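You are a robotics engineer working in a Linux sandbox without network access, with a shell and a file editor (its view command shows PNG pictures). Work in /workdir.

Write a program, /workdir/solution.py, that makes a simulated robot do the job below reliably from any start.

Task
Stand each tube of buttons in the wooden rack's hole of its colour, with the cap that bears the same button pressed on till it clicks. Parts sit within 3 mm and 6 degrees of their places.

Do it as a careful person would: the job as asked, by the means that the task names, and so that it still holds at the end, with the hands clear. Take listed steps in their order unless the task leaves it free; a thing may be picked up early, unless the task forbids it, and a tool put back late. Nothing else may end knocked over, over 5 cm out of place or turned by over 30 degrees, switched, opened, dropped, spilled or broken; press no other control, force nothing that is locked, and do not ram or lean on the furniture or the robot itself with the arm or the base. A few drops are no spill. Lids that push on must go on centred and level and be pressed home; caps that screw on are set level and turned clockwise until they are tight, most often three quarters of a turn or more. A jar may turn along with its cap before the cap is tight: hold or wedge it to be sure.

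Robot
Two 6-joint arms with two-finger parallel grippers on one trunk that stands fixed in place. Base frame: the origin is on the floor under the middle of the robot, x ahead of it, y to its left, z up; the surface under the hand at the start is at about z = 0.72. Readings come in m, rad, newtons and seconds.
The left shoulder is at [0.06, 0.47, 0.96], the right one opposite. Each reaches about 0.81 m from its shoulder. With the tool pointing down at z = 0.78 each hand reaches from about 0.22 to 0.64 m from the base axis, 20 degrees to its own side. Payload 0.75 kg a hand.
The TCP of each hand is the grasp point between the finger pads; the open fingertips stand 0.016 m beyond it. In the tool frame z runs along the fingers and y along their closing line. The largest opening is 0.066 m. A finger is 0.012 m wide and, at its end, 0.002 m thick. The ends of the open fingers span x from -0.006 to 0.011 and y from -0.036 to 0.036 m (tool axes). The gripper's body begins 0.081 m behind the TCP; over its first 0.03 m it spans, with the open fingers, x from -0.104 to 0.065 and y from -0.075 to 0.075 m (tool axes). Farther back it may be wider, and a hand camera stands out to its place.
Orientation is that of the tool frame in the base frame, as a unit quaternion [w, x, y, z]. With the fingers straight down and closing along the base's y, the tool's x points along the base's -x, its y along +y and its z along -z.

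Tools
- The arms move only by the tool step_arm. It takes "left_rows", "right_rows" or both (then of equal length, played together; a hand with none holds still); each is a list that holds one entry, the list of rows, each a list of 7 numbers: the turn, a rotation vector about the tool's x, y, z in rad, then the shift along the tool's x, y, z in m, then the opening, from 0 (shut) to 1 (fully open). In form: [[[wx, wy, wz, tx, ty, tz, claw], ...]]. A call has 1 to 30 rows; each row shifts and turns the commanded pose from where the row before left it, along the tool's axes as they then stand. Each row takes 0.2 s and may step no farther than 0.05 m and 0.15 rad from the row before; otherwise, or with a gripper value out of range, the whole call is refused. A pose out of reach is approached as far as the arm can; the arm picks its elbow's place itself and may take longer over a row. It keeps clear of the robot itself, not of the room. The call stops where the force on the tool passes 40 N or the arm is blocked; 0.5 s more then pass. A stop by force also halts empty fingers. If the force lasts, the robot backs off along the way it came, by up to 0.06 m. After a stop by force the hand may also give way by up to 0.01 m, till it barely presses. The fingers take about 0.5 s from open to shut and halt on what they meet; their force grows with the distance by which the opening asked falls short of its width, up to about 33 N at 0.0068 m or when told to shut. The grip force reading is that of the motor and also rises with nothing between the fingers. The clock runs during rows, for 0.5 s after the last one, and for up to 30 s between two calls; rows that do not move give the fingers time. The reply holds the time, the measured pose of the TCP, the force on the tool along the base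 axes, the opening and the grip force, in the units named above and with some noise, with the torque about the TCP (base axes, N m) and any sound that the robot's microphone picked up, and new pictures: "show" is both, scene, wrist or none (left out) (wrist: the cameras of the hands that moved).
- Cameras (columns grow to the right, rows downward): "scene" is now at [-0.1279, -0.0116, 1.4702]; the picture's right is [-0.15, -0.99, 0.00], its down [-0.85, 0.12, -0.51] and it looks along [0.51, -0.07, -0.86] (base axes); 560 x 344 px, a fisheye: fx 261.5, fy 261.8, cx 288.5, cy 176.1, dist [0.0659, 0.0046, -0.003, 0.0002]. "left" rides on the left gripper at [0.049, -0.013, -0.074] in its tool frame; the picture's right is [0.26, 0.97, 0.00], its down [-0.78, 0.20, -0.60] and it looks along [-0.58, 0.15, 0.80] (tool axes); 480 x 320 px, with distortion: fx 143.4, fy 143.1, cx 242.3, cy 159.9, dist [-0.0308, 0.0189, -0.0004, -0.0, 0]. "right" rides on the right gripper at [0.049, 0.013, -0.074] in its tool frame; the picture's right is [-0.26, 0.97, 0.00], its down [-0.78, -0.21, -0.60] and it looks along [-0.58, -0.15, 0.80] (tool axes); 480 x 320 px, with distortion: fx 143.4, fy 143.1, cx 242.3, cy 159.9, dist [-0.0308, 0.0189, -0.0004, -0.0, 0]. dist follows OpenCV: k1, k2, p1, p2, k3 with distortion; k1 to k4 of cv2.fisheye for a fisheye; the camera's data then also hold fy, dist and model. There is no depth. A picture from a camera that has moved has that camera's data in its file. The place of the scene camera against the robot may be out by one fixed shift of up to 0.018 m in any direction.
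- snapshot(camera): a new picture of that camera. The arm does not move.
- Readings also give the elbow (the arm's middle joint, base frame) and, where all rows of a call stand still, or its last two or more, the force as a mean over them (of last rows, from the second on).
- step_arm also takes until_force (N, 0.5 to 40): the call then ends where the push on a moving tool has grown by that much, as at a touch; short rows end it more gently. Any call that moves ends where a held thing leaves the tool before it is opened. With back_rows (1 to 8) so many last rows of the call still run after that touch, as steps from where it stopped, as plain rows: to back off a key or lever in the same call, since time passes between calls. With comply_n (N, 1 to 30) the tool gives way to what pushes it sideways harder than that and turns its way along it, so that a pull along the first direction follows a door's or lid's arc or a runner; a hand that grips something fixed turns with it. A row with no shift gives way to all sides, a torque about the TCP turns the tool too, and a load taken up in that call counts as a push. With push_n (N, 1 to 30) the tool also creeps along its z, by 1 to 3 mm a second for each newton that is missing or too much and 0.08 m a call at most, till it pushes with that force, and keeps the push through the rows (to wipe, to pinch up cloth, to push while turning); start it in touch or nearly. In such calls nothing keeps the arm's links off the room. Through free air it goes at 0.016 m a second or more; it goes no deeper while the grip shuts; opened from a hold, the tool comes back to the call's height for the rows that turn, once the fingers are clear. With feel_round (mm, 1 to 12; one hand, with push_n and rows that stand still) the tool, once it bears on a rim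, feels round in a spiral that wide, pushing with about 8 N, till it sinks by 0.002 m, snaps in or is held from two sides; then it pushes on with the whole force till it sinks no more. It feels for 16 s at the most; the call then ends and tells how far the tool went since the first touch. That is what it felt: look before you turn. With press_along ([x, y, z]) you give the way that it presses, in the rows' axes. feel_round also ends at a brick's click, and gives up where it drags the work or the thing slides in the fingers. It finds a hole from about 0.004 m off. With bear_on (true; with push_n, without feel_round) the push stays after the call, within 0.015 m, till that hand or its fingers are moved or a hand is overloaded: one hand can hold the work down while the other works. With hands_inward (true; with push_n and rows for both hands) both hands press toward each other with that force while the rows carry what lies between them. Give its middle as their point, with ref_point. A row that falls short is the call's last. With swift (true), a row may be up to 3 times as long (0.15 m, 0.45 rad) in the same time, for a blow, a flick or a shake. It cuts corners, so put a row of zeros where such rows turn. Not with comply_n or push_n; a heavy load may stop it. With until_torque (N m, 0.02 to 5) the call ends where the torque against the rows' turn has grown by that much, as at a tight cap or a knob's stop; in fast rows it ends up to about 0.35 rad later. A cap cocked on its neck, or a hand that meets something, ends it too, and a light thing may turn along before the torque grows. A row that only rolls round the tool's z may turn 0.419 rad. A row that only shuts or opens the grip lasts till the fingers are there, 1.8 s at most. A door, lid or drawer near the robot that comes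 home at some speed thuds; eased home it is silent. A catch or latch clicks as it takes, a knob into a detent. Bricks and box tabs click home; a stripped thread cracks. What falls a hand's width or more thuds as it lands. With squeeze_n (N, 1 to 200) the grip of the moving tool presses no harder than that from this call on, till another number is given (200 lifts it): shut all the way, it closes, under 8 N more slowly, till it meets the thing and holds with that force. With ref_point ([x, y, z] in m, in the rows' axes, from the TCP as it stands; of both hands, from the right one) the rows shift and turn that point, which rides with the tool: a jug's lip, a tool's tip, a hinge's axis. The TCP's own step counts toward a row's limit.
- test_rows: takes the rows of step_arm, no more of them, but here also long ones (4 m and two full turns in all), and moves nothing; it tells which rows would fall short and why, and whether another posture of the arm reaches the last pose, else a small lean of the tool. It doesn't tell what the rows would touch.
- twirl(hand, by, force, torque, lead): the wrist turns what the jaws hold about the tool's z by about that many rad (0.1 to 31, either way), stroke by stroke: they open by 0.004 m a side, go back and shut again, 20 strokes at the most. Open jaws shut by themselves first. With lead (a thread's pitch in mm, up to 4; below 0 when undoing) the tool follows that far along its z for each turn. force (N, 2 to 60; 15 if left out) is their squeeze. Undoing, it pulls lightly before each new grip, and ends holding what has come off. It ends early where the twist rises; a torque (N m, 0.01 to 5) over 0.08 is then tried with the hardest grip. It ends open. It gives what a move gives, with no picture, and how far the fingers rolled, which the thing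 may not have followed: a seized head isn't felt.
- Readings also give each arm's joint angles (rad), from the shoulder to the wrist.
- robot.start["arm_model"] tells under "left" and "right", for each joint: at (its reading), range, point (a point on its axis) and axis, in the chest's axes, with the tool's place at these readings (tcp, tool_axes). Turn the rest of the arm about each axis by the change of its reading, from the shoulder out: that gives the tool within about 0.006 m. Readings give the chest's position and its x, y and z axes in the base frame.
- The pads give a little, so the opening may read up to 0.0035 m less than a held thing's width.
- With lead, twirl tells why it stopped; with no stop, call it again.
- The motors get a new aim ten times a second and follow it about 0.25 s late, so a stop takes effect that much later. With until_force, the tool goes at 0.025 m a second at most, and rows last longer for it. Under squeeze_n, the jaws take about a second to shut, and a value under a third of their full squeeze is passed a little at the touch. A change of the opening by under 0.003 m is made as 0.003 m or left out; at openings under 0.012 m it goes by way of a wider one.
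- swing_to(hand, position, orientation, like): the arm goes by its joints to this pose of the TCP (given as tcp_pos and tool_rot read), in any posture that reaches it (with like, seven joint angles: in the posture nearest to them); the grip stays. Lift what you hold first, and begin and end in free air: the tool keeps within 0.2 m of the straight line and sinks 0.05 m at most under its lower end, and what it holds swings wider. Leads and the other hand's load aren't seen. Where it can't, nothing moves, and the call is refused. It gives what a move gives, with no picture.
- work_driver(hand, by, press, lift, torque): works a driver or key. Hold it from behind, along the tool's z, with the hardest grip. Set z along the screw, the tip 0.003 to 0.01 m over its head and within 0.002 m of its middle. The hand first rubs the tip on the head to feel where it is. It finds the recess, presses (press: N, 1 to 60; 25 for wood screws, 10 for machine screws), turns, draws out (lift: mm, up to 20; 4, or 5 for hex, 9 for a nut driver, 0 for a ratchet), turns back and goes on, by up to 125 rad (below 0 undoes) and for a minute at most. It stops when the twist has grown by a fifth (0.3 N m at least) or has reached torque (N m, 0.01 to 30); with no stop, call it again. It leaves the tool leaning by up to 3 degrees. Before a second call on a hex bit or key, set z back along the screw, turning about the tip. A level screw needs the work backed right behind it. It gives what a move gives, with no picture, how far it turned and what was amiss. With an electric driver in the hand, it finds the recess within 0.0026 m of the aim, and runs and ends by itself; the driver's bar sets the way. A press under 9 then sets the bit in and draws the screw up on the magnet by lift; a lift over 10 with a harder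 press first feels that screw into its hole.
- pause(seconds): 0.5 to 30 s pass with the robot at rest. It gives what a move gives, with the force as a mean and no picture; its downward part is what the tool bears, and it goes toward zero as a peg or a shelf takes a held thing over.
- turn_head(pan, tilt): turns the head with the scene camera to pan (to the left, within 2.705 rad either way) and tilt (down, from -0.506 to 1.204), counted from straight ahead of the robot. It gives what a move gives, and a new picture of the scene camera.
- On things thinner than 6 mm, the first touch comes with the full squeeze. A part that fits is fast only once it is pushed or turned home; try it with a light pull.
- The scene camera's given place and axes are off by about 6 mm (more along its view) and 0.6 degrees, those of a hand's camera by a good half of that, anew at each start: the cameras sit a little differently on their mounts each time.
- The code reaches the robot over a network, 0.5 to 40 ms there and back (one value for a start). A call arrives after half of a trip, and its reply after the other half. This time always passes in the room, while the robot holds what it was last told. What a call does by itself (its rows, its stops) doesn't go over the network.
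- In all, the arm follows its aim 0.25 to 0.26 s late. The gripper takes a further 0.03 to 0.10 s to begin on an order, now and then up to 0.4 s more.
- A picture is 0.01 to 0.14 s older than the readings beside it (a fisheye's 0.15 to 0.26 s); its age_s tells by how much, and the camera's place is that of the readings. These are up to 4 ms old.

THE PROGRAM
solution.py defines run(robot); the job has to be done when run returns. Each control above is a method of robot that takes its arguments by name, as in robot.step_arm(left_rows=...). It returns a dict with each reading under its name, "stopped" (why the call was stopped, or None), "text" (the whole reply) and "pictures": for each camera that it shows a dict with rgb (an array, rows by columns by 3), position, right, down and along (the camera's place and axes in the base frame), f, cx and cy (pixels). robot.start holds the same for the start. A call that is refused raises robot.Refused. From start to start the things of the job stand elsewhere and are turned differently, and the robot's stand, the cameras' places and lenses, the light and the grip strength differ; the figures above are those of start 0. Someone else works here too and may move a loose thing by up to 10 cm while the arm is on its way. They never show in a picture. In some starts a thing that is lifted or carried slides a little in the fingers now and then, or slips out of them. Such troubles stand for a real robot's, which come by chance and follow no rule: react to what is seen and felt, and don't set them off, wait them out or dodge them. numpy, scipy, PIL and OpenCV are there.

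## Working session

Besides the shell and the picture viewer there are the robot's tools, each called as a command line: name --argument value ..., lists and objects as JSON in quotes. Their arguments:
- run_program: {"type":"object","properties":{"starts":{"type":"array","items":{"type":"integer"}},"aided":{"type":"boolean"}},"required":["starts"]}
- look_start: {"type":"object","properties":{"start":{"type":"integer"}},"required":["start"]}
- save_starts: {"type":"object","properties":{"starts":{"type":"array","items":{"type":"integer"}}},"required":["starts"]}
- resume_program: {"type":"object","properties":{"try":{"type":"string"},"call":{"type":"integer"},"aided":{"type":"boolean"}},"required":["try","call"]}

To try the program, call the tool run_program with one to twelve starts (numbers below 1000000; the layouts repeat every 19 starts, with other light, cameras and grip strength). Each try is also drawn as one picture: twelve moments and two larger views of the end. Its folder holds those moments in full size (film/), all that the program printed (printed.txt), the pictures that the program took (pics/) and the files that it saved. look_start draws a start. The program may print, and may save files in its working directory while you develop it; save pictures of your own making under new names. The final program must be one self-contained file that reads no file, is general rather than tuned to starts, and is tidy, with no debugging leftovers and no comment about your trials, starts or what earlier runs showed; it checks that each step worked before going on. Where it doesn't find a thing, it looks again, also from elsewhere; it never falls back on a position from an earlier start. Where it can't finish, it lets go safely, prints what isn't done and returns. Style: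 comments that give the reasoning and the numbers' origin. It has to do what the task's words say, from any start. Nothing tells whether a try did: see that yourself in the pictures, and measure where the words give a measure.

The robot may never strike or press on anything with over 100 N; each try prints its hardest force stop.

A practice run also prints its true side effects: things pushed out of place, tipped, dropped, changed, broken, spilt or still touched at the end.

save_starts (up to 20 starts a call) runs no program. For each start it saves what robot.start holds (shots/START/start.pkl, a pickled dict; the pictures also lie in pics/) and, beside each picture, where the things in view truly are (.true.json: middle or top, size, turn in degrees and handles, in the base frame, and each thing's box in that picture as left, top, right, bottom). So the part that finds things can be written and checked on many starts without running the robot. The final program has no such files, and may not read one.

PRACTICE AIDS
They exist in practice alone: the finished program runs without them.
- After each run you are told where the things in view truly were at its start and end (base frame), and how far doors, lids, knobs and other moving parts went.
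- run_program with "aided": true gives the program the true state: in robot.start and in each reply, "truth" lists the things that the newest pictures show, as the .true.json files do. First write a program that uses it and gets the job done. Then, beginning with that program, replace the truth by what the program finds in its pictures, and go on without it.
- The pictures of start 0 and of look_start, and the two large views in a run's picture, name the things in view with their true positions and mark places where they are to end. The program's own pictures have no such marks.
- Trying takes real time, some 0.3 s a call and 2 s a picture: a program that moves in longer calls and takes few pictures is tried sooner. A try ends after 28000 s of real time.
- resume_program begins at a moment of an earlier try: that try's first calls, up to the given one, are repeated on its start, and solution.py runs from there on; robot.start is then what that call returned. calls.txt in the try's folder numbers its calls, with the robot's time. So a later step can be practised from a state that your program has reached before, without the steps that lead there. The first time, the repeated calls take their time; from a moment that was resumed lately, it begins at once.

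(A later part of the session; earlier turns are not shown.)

run_program --starts '[41011,41112,41213,41314,41415,41516,41617,41718,41819,41920,42021,42122]'

```text
start 41011: the program ran to its end; ended at 674 s after 571 calls; force stops 0; side effects: none; picture: runs/025_start41011/film.png
truly, at the start (base frame, m): tube rack middle [0.445, 0.12, 0.742], turned -90.0 degrees; black button tube middle [0.357, 0.097, 0.76], turned 3.0 degrees; blue button tube middle [0.301, 0.455, 0.76], turned 23.0 degrees; green button tube middle [0.461, 0.359, 0.76], turned 110.0 degrees; yellow button tube middle [0.256, 0.251, 0.76], turned -116.0 degrees; orange button tube middle [0.528, 0.173, 0.76], turned -154.0 degrees; red button tube middle [0.364, 0.269, 0.76], turned 96.0 degrees; pink button tube middle [0.49, 0.551, 0.76], turned -138.0 degrees; black button cap middle [0.299, -0.17, 0.728], turned -101.0 degrees; blue button cap middle [0.345, -0.016, 0.728], turned 49.0 degrees; green button cap middle [0.461, -0.135, 0.728], turned -46.0 degrees; yellow button cap middle [0.304, 0.338, 0.728], turned -66.0 degrees; orange button cap middle [0.351, -0.255, 0.728], turned 31.0 degrees; red button cap middle [0.276, -0.256, 0.728], turned -39.0 degrees; pink button cap middle [0.318, 0.193, 0.728], turned 69.0 degrees; thread spool middle [0.52, -0.11, 0.741], turned -90.0 degrees
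truly, at the end (base frame, m): tube rack middle [0.445, 0.12, 0.742], turned -90.0 degrees; black button tube middle [0.455, 0.276, 0.774], turned 28.0 degrees; blue button tube middle [0.455, 0.225, 0.774], turned -34.0 degrees; green button tube middle [0.455, 0.172, 0.774], turned 103.0 degrees; yellow button tube middle [0.456, 0.12, 0.774], turned -125.0 degrees; orange button tube middle [0.456, 0.068, 0.774], turned -165.0 degrees; red button tube middle [0.455, 0.016, 0.774], turned 95.0 degrees; pink button tube middle [0.455, -0.036, 0.774], turned -139.0 degrees; black button cap middle [0.455, 0.276, 0.812], turned -86.0 degrees; blue button cap middle [0.455, 0.225, 0.812], turned 47.0 degrees; green button cap middle [0.455, 0.172, 0.812], turned -62.0 degrees; yellow button cap middle [0.456, 0.12, 0.812], turned 175.0 degrees; orange button cap middle [0.456, 0.068, 0.812], turned 138.0 degrees; red button cap middle [0.455, 0.016, 0.812], turned -78.0 degrees; pink button cap middle [0.455, -0.036, 0.812], turned 109.0 degrees; sorting tub middle [0.585, 0.47, 0.74], turned -6.0 degrees
truly, parts that move: scale tare button slides from 0 (shut) to 2 (open) mm: -0 at the start, -0 to -0 on the way, -0 at the end
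all seven tubes stand capped in their holes

start 41112: the program ran to its end; ended at 729 s after 600 calls; force stops 0; side effects: none; picture: runs/025_start41112/film.png
truly, at the start (base frame, m): tube rack middle [0.503, -0.032, 0.742], turned -86.0 degrees; black button tube middle [0.33, 0.006, 0.76], turned 125.0 degrees; blue button tube middle [0.409, 0.274, 0.76], turned -74.0 degrees; green button tube middle [0.34, 0.354, 0.76], turned 74.0 degrees; yellow button tube middle [0.39, 0.169, 0.76], turned -163.0 degrees; orange button tube middle [0.382, -0.06, 0.76], turned 15.0 degrees; red button tube middle [0.307, 0.276, 0.76], turned -59.0 degrees; pink button tube middle [0.439, 0.21, 0.76], turned 180.0 degrees; black button cap middle [0.356, -0.296, 0.728], turned -71.0 degrees; blue button cap middle [0.398, -0.169, 0.728], turned 87.0 degrees; green button cap middle [0.493, -0.288, 0.728], turned -28.0 degrees; yellow button cap middle [0.401, 0.05, 0.728], turned 67.0 degrees; orange button cap middle [0.365, -0.388, 0.728], turned 150.0 degrees; red button cap middle [0.533, -0.38, 0.728], turned 77.0 degrees; pink button cap middle [0.33, -0.137, 0.728], turned -37.0 degrees; sorting tub lid middle [0.635, 0.175, 0.723], turned -6.0 degrees
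truly, at the end (base frame, m): tube rack middle [0.503, -0.032, 0.742], turned -86.0 degrees; black button tube middle [0.501, 0.124, 0.774], turned 147.0 degrees; blue button tube middle [0.505, 0.072, 0.774], turned -72.0 degrees; green button tube middle [0.509, 0.02, 0.774], turned -38.0 degrees; yellow button tube middle [0.513, -0.031, 0.774], turned 160.0 degrees; orange button tube middle [0.516, -0.083, 0.774], turned -27.0 degrees; red button tube middle [0.521, -0.134, 0.774], turned -64.0 degrees; pink button tube middle [0.525, -0.186, 0.774], turned 129.0 degrees; black button cap middle [0.501, 0.124, 0.812], turned -118.0 degrees; blue button cap middle [0.505, 0.072, 0.812], turned 54.0 degrees; green button cap middle [0.509, 0.02, 0.812], turned -33.0 degrees; yellow button cap middle [0.513, -0.031, 0.812], turned 69.0 degrees; orange button cap middle [0.516, -0.083, 0.812], turned 115.0 degrees; red button cap middle [0.521, -0.134, 0.812], turned 103.0 degrees; pink button cap middle [0.525, -0.186, 0.812], turned -26.0 degrees; thread spool middle [0.585, -0.32, 0.741], turned -90.0 degrees
truly, parts that move: scale tare button slides from 0 (shut) to 2 (open) mm: -0 at the start, -0 to -0 on the way, -0 at the end
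the black cap is not where it was
all seven tubes stand capped in their holes

start 41213: the program ran to its end; ended at 625 s after 518 calls; force stops 0; side effects: none; picture: runs/025_start41213/film.png
truly, at the start (base frame, m): tube rack middle [0.445, 0.02, 0.742], turned -90.0 degrees; black button tube middle [0.267, 0.17, 0.76], turned 67.0 degrees; blue button tube middle [0.342, -0.046, 0.76], turned -112.0 degrees; green button tube middle [0.466, 0.446, 0.76], turned 42.0 degrees; yellow button tube middle [0.527, 0.118, 0.76], turned -109.0 degrees; orange button tube middle [0.412, 0.264, 0.76], turned 66.0 degrees; red button tube middle [0.347, 0.297, 0.76], turned 38.0 degrees; pink button tube middle [0.346, 0.229, 0.76], turned 89.0 degrees; black button cap middle [0.347, 0.026, 0.728], turned -30.0 degrees; blue button cap middle [0.243, -0.061, 0.728], turned 61.0 degrees; green button cap middle [0.431, -0.231, 0.728], turned 89.0 degrees; yellow button cap middle [0.368, -0.241, 0.728], turned 136.0 degrees; orange button cap middle [0.525, -0.332, 0.728], turned -39.0 degrees; red button cap middle [0.358, -0.325, 0.728], turned 146.0 degrees; pink button cap middle [0.311, -0.159, 0.728], turned -37.0 degrees; thread spool middle [0.52, -0.21, 0.741], turned -90.0 degrees
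truly, at the end (base frame, m): tube rack middle [0.445, 0.02, 0.742], turned -90.0 degrees; black button tube middle [0.454, 0.176, 0.774], turned 53.0 degrees; blue button tube middle [0.454, 0.124, 0.774], turned -96.0 degrees; green button tube middle [0.455, 0.071, 0.774], turned -60.0 degrees; yellow button tube middle [0.455, 0.02, 0.774], turned -121.0 degrees; orange button tube middle [0.455, -0.032, 0.774], turned 75.0 degrees; red button tube middle [0.455, -0.085, 0.774], turned 89.0 degrees; pink button tube middle [0.454, -0.136, 0.774], turned 54.0 degrees; black button cap middle [0.454, 0.176, 0.812], turned -10.0 degrees; blue button cap middle [0.454, 0.124, 0.812], turned 106.0 degrees; green button cap middle [0.455, 0.071, 0.812], turned 95.0 degrees; yellow button cap middle [0.455, 0.02, 0.812], turned -120.0 degrees; orange button cap middle [0.455, -0.032, 0.812], turned -41.0 degrees; red button cap middle [0.455, -0.085, 0.812], turned 105.0 degrees; pink button cap middle [0.454, -0.136, 0.812], turned -33.0 degrees; thread spool middle [0.535, -0.27, 0.741], turned -90.0 degrees
truly, parts that move: scale tare button slides from 0 (shut) to 2 (open) mm: -0 at the start, -0 to -0 on the way, -0 at the end
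the orange cap is not where it was
all seven tubes stand capped in their holes

start 41314: the program ran to its end; ended at 741 s after 576 calls; force stops 0; side effects: none; picture: runs/025_start41314/film.png
truly, at the start (base frame, m): tube rack middle [0.553, 0.063, 0.742], turned -91.0 degrees; black button tube middle [0.46, 0.008, 0.76], turned -115.0 degrees; blue button tube middle [0.455, 0.105, 0.76], turned 139.0 degrees; green button tube middle [0.47, 0.216, 0.76], turned -56.0 degrees; yellow button tube middle [0.41, 0.371, 0.76], turned 164.0 degrees; orange button tube middle [0.375, 0.265, 0.76], turned 166.0 degrees; red button tube middle [0.483, 0.301, 0.76], turned 92.0 degrees; pink button tube middle [0.384, 0.067, 0.76], turned -18.0 degrees; black button cap middle [0.42, -0.28, 0.728], turned -46.0 degrees; blue button cap middle [0.426, -0.344, 0.728], turned 0.0 degrees; green button cap middle [0.558, -0.215, 0.728], turned 162.0 degrees; yellow button cap middle [0.463, -0.086, 0.728], turned 71.0 degrees; orange button cap middle [0.533, -0.321, 0.728], turned -23.0 degrees; red button cap middle [0.464, -0.163, 0.728], turned -28.0 degrees; pink button cap middle [0.49, -0.253, 0.728], turned 165.0 degrees; thread spool middle [0.62, -0.21, 0.741], turned -90.0 degrees
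truly, at the end (base frame, m): tube rack middle [0.552, 0.063, 0.742], turned -91.0 degrees; black button tube middle [0.564, 0.219, 0.774], turned -108.0 degrees; blue button tube middle [0.563, 0.167, 0.774], turned 151.0 degrees; green button tube middle [0.563, 0.114, 0.774], turned -60.0 degrees; yellow button tube middle [0.563, 0.063, 0.774], turned -176.0 degrees; orange button tube middle [0.561, 0.01, 0.774], turned -113.0 degrees; red button tube middle [0.562, -0.041, 0.774], turned 144.0 degrees; pink button tube middle [0.56, -0.094, 0.774], turned -41.0 degrees; black button cap middle [0.564, 0.219, 0.812], turned -37.0 degrees; blue button cap middle [0.563, 0.167, 0.812], turned 43.0 degrees; green button cap middle [0.563, 0.114, 0.812], turned -174.0 degrees; yellow button cap middle [0.563, 0.063, 0.812], turned 56.0 degrees; orange button cap middle [0.561, 0.01, 0.812], turned 79.0 degrees; red button cap middle [0.562, -0.041, 0.812], turned 49.0 degrees; pink button cap middle [0.56, -0.094, 0.812], turned -125.0 degrees; thread spool middle [0.635, -0.27, 0.741], turned -90.0 degrees
truly, parts that move: scale tare button slides from 0 (shut) to 2 (open) mm: -0 at the start, -0 to -0 on the way, -0 at the end
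all seven tubes stand capped in their holes

start 41415: the program ran to its end; ended at 782 s after 608 calls; force stops 0; side effects: none; picture: runs/025_start41415/film.png
truly, at the start (base frame, m): tube rack middle [0.558, 0.08, 0.742], turned -88.0 degrees; black button tube middle [0.481, 0.388, 0.76], turned -12.0 degrees; blue button tube middle [0.451, 0.32, 0.76], turned 156.0 degrees; green button tube middle [0.439, -0.115, 0.76], turned -158.0 degrees; yellow button tube middle [0.536, 0.35, 0.76], turned 40.0 degrees; orange button tube middle [0.421, 0.069, 0.76], turned -149.0 degrees; red button tube middle [0.378, 0.125, 0.76], turned -84.0 degrees; pink button tube middle [0.381, 0.283, 0.76], turned 122.0 degrees; black button cap middle [0.376, 0.003, 0.728], turned 179.0 degrees; blue button cap middle [0.446, -0.003, 0.728], turned -91.0 degrees; green button cap middle [0.448, -0.177, 0.728], turned 104.0 degrees; yellow button cap middle [0.447, -0.242, 0.728], turned -157.0 degrees; orange button cap middle [0.606, -0.333, 0.728], turned -35.0 degrees; red button cap middle [0.557, -0.189, 0.728], turned 3.0 degrees; pink button cap middle [0.376, -0.285, 0.728], turned -158.0 degrees; thread spool middle [0.62, -0.16, 0.741], turned -90.0 degrees
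truly, at the end (base frame, m): tube rack middle [0.558, 0.08, 0.742], turned -88.0 degrees; black button tube middle [0.562, 0.236, 0.774], turned -41.0 degrees; blue button tube middle [0.564, 0.184, 0.774], turned 57.0 degrees; green button tube middle [0.566, 0.132, 0.774], turned -170.0 degrees; yellow button tube middle [0.567, 0.08, 0.774], turned -28.0 degrees; orange button tube middle [0.569, 0.029, 0.774], turned -158.0 degrees; red button tube middle [0.571, -0.024, 0.774], turned -89.0 degrees; pink button tube middle [0.572, -0.076, 0.774], turned -26.0 degrees; black button cap middle [0.562, 0.236, 0.812], turned -134.0 degrees; blue button cap middle [0.564, 0.184, 0.812], turned -99.0 degrees; green button cap middle [0.566, 0.132, 0.812], turned 82.0 degrees; yellow button cap middle [0.567, 0.08, 0.812], turned -151.0 degrees; orange button cap middle [0.569, 0.029, 0.812], turned -35.0 degrees; red button cap middle [0.571, -0.024, 0.812], turned 0.0 degrees; pink button cap middle [0.572, -0.076, 0.812], turned 149.0 degrees
truly, parts that move: scale tare button slides from 0 (shut) to 2 (open) mm: -0 at the start, -0 to -0 on the way, -0 at the end
all seven tubes stand capped in their holes

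start 41516: the program ran to its end; ended at 729 s after 596 calls; force stops 0; side effects: none; picture: runs/025_start41516/film.png
truly, at the start (base frame, m): tube rack middle [0.511, -0.019, 0.742], turned -88.0 degrees; black button tube middle [0.345, 0.034, 0.76], turned 9.0 degrees; blue button tube middle [0.477, 0.234, 0.76], turned 106.0 degrees; green button tube middle [0.417, 0.15, 0.76], turned -16.0 degrees; yellow button tube middle [0.523, 0.374, 0.76], turned -15.0 degrees; orange button tube middle [0.398, 0.216, 0.76], turned -44.0 degrees; red button tube middle [0.399, 0.038, 0.76], turned 38.0 degrees; pink button tube middle [0.413, 0.322, 0.76], turned 46.0 degrees; black button cap middle [0.403, -0.375, 0.728], turned 97.0 degrees; blue button cap middle [0.482, -0.414, 0.728], turned -3.0 degrees; green button cap middle [0.493, -0.285, 0.728], turned -2.0 degrees; yellow button cap middle [0.376, -0.08, 0.728], turned 115.0 degrees; orange button cap middle [0.339, -0.287, 0.728], turned -114.0 degrees; red button cap middle [0.541, -0.407, 0.728], turned 100.0 degrees; pink button cap middle [0.375, -0.175, 0.728], turned -46.0 degrees; thread spool middle [0.57, -0.26, 0.741], turned -90.0 degrees
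truly, at the end (base frame, m): tube rack middle [0.511, -0.019, 0.742], turned -88.0 degrees; black button tube middle [0.516, 0.137, 0.774], turned 16.0 degrees; blue button tube middle [0.518, 0.084, 0.774], turned 80.0 degrees; green button tube middle [0.52, 0.033, 0.774], turned 27.0 degrees; yellow button tube middle [0.521, -0.018, 0.774], turned -31.0 degrees; orange button tube middle [0.523, -0.07, 0.774], turned -103.0 degrees; red button tube middle [0.524, -0.123, 0.774], turned 17.0 degrees; pink button tube middle [0.525, -0.174, 0.774], turned 14.0 degrees; black button cap middle [0.516, 0.137, 0.812], turned 157.0 degrees; blue button cap middle [0.518, 0.084, 0.812], turned 46.0 degrees; green button cap middle [0.52, 0.033, 0.812], turned -8.0 degrees; yellow button cap middle [0.521, -0.018, 0.812], turned 168.0 degrees; orange button cap middle [0.523, -0.07, 0.812], turned -1.0 degrees; red button cap middle [0.524, -0.123, 0.812], turned 129.0 degrees; pink button cap middle [0.525, -0.174, 0.812], turned -42.0 degrees; thread spool middle [0.585, -0.32, 0.741], turned -90.0 degrees
truly, parts that move: scale tare button slides from 0 (shut) to 2 (open) mm: -0 at the start, -0 to -0 on the way, -0 at the end
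all seven tubes stand capped in their holes

start 41617: the program ran to its end; ended at 751 s after 593 calls; force stops 0; side effects: none; picture: runs/025_start41617/film.png
truly, at the start (base frame, m): tube rack middle [0.508, -0.026, 0.742], turned -91.0 degrees; black button tube middle [0.386, -0.059, 0.76], turned 41.0 degrees; blue button tube middle [0.375, 0.074, 0.76], turned 88.0 degrees; green button tube middle [0.431, 0.043, 0.76], turned 4.0 degrees; yellow button tube middle [0.399, 0.258, 0.76], turned -113.0 degrees; orange button tube middle [0.307, -0.045, 0.76], turned -159.0 degrees; red button tube middle [0.436, 0.337, 0.76], turned 78.0 degrees; pink button tube middle [0.495, 0.25, 0.76], turned 91.0 degrees; black button cap middle [0.547, -0.4, 0.728], turned 44.0 degrees; blue button cap middle [0.39, -0.402, 0.728], turned 160.0 degrees; green button cap middle [0.406, -0.253, 0.728], turned -171.0 degrees; yellow button cap middle [0.34, 0.174, 0.728], turned 92.0 degrees; orange button cap middle [0.473, -0.302, 0.728], turned -9.0 degrees; red button cap middle [0.474, -0.384, 0.728], turned -111.0 degrees; pink button cap middle [0.337, -0.202, 0.728], turned -43.0 degrees; thread spool middle [0.57, -0.26, 0.741], turned -90.0 degrees
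truly, at the end (base frame, m): tube rack middle [0.508, -0.026, 0.742], turned -91.0 degrees; black button tube middle [0.521, 0.129, 0.774], turned 35.0 degrees; blue button tube middle [0.52, 0.077, 0.774], turned 129.0 degrees; green button tube middle [0.52, 0.025, 0.774], turned 11.0 degrees; yellow button tube middle [0.519, -0.027, 0.774], turned -87.0 degrees; orange button tube middle [0.517, -0.078, 0.774], turned -148.0 degrees; red button tube middle [0.517, -0.13, 0.774], turned 79.0 degrees; pink button tube middle [0.515, -0.182, 0.774], turned 36.0 degrees; black button cap middle [0.521, 0.129, 0.812], turned 100.0 degrees; blue button cap middle [0.52, 0.077, 0.812], turned -167.0 degrees; green button cap middle [0.52, 0.025, 0.812], turned -80.0 degrees; yellow button cap middle [0.519, -0.027, 0.812], turned 120.0 degrees; orange button cap middle [0.517, -0.078, 0.812], turned 101.0 degrees; red button cap middle [0.517, -0.13, 0.812], turned -26.0 degrees; pink button cap middle [0.515, -0.182, 0.812], turned -10.0 degrees; thread spool middle [0.585, -0.32, 0.741], turned -90.0 degrees
truly, parts that move: scale tare button slides from 0 (shut) to 2 (open) mm: -0 at the start, -0 to -0 on the way, -0 at the end
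all seven tubes stand capped in their holes

start 41718: the program ran to its end; ended at 661 s after 533 calls; force stops 0; side effects: none; picture: runs/025_start41718/film.png
truly, at the start (base frame, m): tube rack middle [0.515, -0.002, 0.742], turned -89.0 degrees; black button tube middle [0.337, 0.104, 0.76], turned 85.0 degrees; blue button tube middle [0.468, 0.314, 0.76], turned -156.0 degrees; green button tube middle [0.407, -0.008, 0.76], turned -146.0 degrees; yellow button tube middle [0.347, -0.035, 0.76], turned -7.0 degrees; orange button tube middle [0.413, 0.159, 0.76], turned 153.0 degrees; red button tube middle [0.384, 0.233, 0.76], turned -39.0 degrees; pink button tube middle [0.4, 0.084, 0.76], turned 18.0 degrees; black button cap middle [0.408, -0.076, 0.728], turned -52.0 degrees; blue button cap middle [0.325, -0.132, 0.728], turned -134.0 degrees; green button cap middle [0.503, -0.26, 0.728], turned 15.0 degrees; yellow button cap middle [0.384, -0.325, 0.728], turned 114.0 degrees; orange button cap middle [0.398, -0.416, 0.728], turned -40.0 degrees; red button cap middle [0.426, -0.205, 0.728], turned 92.0 degrees; pink button cap middle [0.407, -0.26, 0.728], turned 4.0 degrees; thread spool middle [0.57, -0.26, 0.741], turned -90.0 degrees
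truly, at the end (base frame, m): tube rack middle [0.515, -0.002, 0.742], turned -89.0 degrees; black button tube middle [0.522, 0.155, 0.774], turned 104.0 degrees; blue button tube middle [0.524, 0.102, 0.774], turned 96.0 degrees; green button tube middle [0.524, 0.05, 0.774], turned -104.0 degrees; yellow button tube middle [0.526, -0.001, 0.774], turned 42.0 degrees; orange button tube middle [0.527, -0.054, 0.774], turned 109.0 degrees; red button tube middle [0.527, -0.105, 0.774], turned -41.0 degrees; pink button tube middle [0.528, -0.158, 0.774], turned 40.0 degrees; black button cap middle [0.522, 0.155, 0.812], turned -58.0 degrees; blue button cap middle [0.524, 0.102, 0.812], turned -135.0 degrees; green button cap middle [0.524, 0.05, 0.812], turned 2.0 degrees; yellow button cap middle [0.526, -0.001, 0.812], turned 90.0 degrees; orange button cap middle [0.527, -0.054, 0.812], turned -52.0 degrees; red button cap middle [0.527, -0.105, 0.812], turned -176.0 degrees; pink button cap middle [0.528, -0.158, 0.812], turned -37.0 degrees; thread spool middle [0.585, -0.32, 0.741], turned -90.0 degrees
truly, parts that move: scale tare button slides from 0 (shut) to 2 (open) mm: -0 at the start, -0 to -0 on the way, -0 at the end
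all seven tubes stand capped in their holes

start 41819: the program ran to its end; ended at 652 s after 510 calls; force stops 0; side effects: none; picture: runs/025_start41819/film.png
truly, at the start (base frame, m): tube rack middle [0.555, 0.03, 0.742], turned -92.0 degrees; black button tube middle [0.357, -0.077, 0.76], turned -72.0 degrees; blue button tube middle [0.5, 0.263, 0.76], turned -12.0 degrees; green button tube middle [0.392, 0.216, 0.76], turned 117.0 degrees; yellow button tube middle [0.502, 0.369, 0.76], turned 13.0 degrees; orange button tube middle [0.404, 0.347, 0.76], turned 119.0 degrees; red button tube middle [0.384, 0.145, 0.76], turned -68.0 degrees; pink button tube middle [0.462, 0.066, 0.76], turned -122.0 degrees; black button cap middle [0.483, -0.293, 0.728], turned -72.0 degrees; blue button cap middle [0.414, -0.304, 0.728], turned 63.0 degrees; green button cap middle [0.395, 0.065, 0.728], turned -45.0 degrees; yellow button cap middle [0.433, -0.017, 0.728], turned 105.0 degrees; orange button cap middle [0.472, -0.23, 0.728], turned -162.0 degrees; red button cap middle [0.562, -0.236, 0.728], turned 6.0 degrees; pink button cap middle [0.43, -0.152, 0.728], turned 45.0 degrees; thread spool middle [0.62, -0.21, 0.741], turned -90.0 degrees
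truly, at the end (base frame, m): tube rack middle [0.555, 0.03, 0.742], turned -92.0 degrees; black button tube middle [0.57, 0.185, 0.774], turned -38.0 degrees; blue button tube middle [0.568, 0.133, 0.774], turned -110.0 degrees; green button tube middle [0.566, 0.082, 0.774], turned 177.0 degrees; yellow button tube middle [0.564, 0.029, 0.774], turned -46.0 degrees; orange button tube middle [0.563, -0.022, 0.774], turned 34.0 degrees; red button tube middle [0.561, -0.074, 0.774], turned -137.0 degrees; pink button tube middle [0.559, -0.127, 0.774], turned -166.0 degrees; black button cap middle [0.57, 0.185, 0.812], turned -33.0 degrees; blue button cap middle [0.568, 0.133, 0.812], turned 112.0 degrees; green button cap middle [0.566, 0.082, 0.812], turned -1.0 degrees; yellow button cap middle [0.564, 0.029, 0.812], turned 117.0 degrees; orange button cap middle [0.563, -0.022, 0.812], turned -60.0 degrees; red button cap middle [0.561, -0.074, 0.812], turned 4.0 degrees; pink button cap middle [0.559, -0.127, 0.812], turned 85.0 degrees; thread spool middle [0.635, -0.27, 0.741], turned -90.0 degrees
truly, parts that move: scale tare button slides from 0 (shut) to 2 (open) mm: -0 at the start, -0 to -0 on the way, -0 at the end
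all seven tubes stand capped in their holes

start 41920: the program ran to its end; ended at 717 s after 571 calls; force stops 0; side effects: none; picture: runs/025_start41920/film.png
truly, at the start (base frame, m): tube rack middle [0.395, 0.12, 0.742], turned -90.0 degrees; black button tube middle [0.314, 0.213, 0.76], turned -62.0 degrees; blue button tube middle [0.324, 0.411, 0.76], turned -45.0 degrees; green button tube middle [0.302, 0.518, 0.76], turned 151.0 degrees; yellow button tube middle [0.389, 0.572, 0.76], turned -46.0 degrees; orange button tube middle [0.259, 0.103, 0.76], turned -50.0 degrees; red button tube middle [0.282, 0.281, 0.76], turned -111.0 degrees; pink button tube middle [0.479, 0.216, 0.76], turned 85.0 degrees; black button cap middle [0.417, -0.245, 0.728], turned -30.0 degrees; blue button cap middle [0.296, -0.098, 0.728], turned 95.0 degrees; green button cap middle [0.41, -0.137, 0.728], turned 106.0 degrees; yellow button cap middle [0.223, 0.22, 0.728], turned -22.0 degrees; orange button cap middle [0.264, -0.196, 0.728], turned -129.0 degrees; red button cap middle [0.333, -0.285, 0.728], turned 98.0 degrees; pink button cap middle [0.273, 0.015, 0.728], turned 110.0 degrees; sorting tub middle [0.535, 0.47, 0.74], turned -6.0 degrees
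truly, at the end (base frame, m): tube rack middle [0.395, 0.12, 0.742], turned -90.0 degrees; black button tube middle [0.405, 0.276, 0.774], turned -45.0 degrees; blue button tube middle [0.405, 0.223, 0.774], turned -83.0 degrees; green button tube middle [0.405, 0.171, 0.774], turned 68.0 degrees; yellow button tube middle [0.405, 0.12, 0.774], turned -124.0 degrees; orange button tube middle [0.404, 0.067, 0.774], turned -38.0 degrees; red button tube middle [0.404, 0.016, 0.774], turned -78.0 degrees; pink button tube middle [0.405, -0.035, 0.774], turned 17.0 degrees; black button cap middle [0.405, 0.276, 0.812], turned 53.0 degrees; blue button cap middle [0.405, 0.223, 0.812], turned 97.0 degrees; green button cap middle [0.405, 0.171, 0.812], turned 169.0 degrees; yellow button cap middle [0.405, 0.12, 0.812], turned 96.0 degrees; orange button cap middle [0.404, 0.067, 0.812], turned -154.0 degrees; red button cap middle [0.404, 0.016, 0.812], turned -137.0 degrees; pink button cap middle [0.405, -0.035, 0.812], turned 65.0 degrees; sorting tub middle [0.535, 0.47, 0.74], turned -6.0 degrees
truly, parts that move: scale tare button slides from 0 (shut) to 2 (open) mm: -0 at the start, -0 to -0 on the way, -0 at the end
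all seven tubes stand capped in their holes

start 42021: the program ran to its end; ended at 764 s after 583 calls; force stops 0; side effects: none; picture: runs/025_start42021/film.png
truly, at the start (base frame, m): tube rack middle [0.495, -0.08, 0.742], turned -90.0 degrees; black button tube middle [0.418, -0.068, 0.76], turned -72.0 degrees; blue button tube middle [0.519, 0.238, 0.76], turned -157.0 degrees; green button tube middle [0.461, 0.208, 0.76], turned 170.0 degrees; yellow button tube middle [0.354, 0.2, 0.76], turned 137.0 degrees; orange button tube middle [0.336, 0.11, 0.76], turned -30.0 degrees; red button tube middle [0.361, -0.003, 0.76], turned -109.0 degrees; pink button tube middle [0.572, -0.044, 0.76], turned -160.0 degrees; black button cap middle [0.32, -0.433, 0.728], turned 165.0 degrees; blue button cap middle [0.587, -0.457, 0.728], turned 156.0 degrees; green button cap middle [0.445, -0.471, 0.728], turned 13.0 degrees; yellow button cap middle [0.429, -0.326, 0.728], turned -78.0 degrees; orange button cap middle [0.383, -0.232, 0.728], turned 130.0 degrees; red button cap middle [0.37, -0.355, 0.728], turned -89.0 degrees; pink button cap middle [0.502, -0.321, 0.728], turned 58.0 degrees; thread spool middle [0.57, -0.31, 0.741], turned -90.0 degrees
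truly, at the end (base frame, m): tube rack middle [0.495, -0.08, 0.742], turned -90.0 degrees; black button tube middle [0.504, 0.076, 0.774], turned -103.0 degrees; blue button tube middle [0.505, 0.024, 0.774], turned -130.0 degrees; green button tube middle [0.505, -0.028, 0.774], turned -165.0 degrees; yellow button tube middle [0.505, -0.079, 0.774], turned -157.0 degrees; orange button tube middle [0.505, -0.132, 0.774], turned -147.0 degrees; red button tube middle [0.505, -0.184, 0.774], turned -88.0 degrees; pink button tube middle [0.506, -0.236, 0.774], turned 144.0 degrees; black button cap middle [0.504, 0.076, 0.812], turned -131.0 degrees; blue button cap middle [0.505, 0.024, 0.812], turned -67.0 degrees; green button cap middle [0.505, -0.028, 0.812], turned 149.0 degrees; yellow button cap middle [0.505, -0.079, 0.812], turned 32.0 degrees; orange button cap middle [0.505, -0.132, 0.812], turned 116.0 degrees; red button cap middle [0.505, -0.184, 0.812], turned -46.0 degrees; pink button cap middle [0.506, -0.236, 0.812], turned 52.0 degrees; thread spool middle [0.585, -0.37, 0.741], turned -90.0 degrees
truly, parts that move: scale tare button slides from 0 (shut) to 2 (open) mm: -0 at the start, -0 to -0 on the way, -0 at the end
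the blue cap is not where it was
all seven tubes stand capped in their holes

start 42122: the program ran to its end; ended at 720 s after 604 calls; force stops 0; side effects: none; picture: runs/025_start42122/film.png
truly, at the start (base frame, m): tube rack middle [0.452, 0.044, 0.742], turned -91.0 degrees; black button tube middle [0.288, 0.232, 0.76], turned 121.0 degrees; blue button tube middle [0.394, 0.355, 0.76], turned -82.0 degrees; green button tube middle [0.447, 0.347, 0.76], turned -63.0 degrees; yellow button tube middle [0.375, 0.451, 0.76], turned 111.0 degrees; orange button tube middle [0.37, 0.287, 0.76], turned 169.0 degrees; red button tube middle [0.361, 0.008, 0.76], turned 77.0 degrees; pink button tube middle [0.437, 0.277, 0.76], turned -58.0 degrees; black button cap middle [0.515, -0.373, 0.728], turned 30.0 degrees; blue button cap middle [0.357, 0.082, 0.728], turned 65.0 degrees; green button cap middle [0.336, -0.283, 0.728], turned -14.0 degrees; yellow button cap middle [0.296, 0.148, 0.728], turned 18.0 degrees; orange button cap middle [0.448, -0.205, 0.728], turned 31.0 degrees; red button cap middle [0.41, -0.277, 0.728], turned -146.0 degrees; pink button cap middle [0.363, -0.209, 0.728], turned 50.0 degrees; sorting tub middle [0.585, 0.37, 0.74], turned -6.0 degrees
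truly, at the end (base frame, m): tube rack middle [0.452, 0.044, 0.742], turned -91.0 degrees; black button tube middle [0.465, 0.201, 0.774], turned 104.0 degrees; blue button tube middle [0.465, 0.149, 0.774], turned -117.0 degrees; green button tube middle [0.463, 0.096, 0.774], turned -116.0 degrees; yellow button tube middle [0.463, 0.045, 0.774], turned 113.0 degrees; orange button tube middle [0.461, -0.007, 0.774], turned -150.0 degrees; red button tube middle [0.46, -0.059, 0.774], turned 65.0 degrees; pink button tube middle [0.459, -0.111, 0.774], turned -69.0 degrees; black button cap middle [0.465, 0.201, 0.812], turned 80.0 degrees; blue button cap middle [0.465, 0.149, 0.812], turned 49.0 degrees; green button cap middle [0.463, 0.096, 0.812], turned -11.0 degrees; yellow button cap middle [0.463, 0.045, 0.812], turned 86.0 degrees; orange button cap middle [0.461, -0.007, 0.812], turned 30.0 degrees; red button cap middle [0.46, -0.059, 0.812], turned -174.0 degrees; pink button cap middle [0.459, -0.111, 0.812], turned 51.0 degrees; thread spool middle [0.535, -0.27, 0.741], turned -90.0 degrees
truly, parts that move: scale tare button slides from 0 (shut) to 2 (open) mm: -0 at the start, -0 to -0 on the way, -0 at the end
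all seven tubes stand capped in their holes
```

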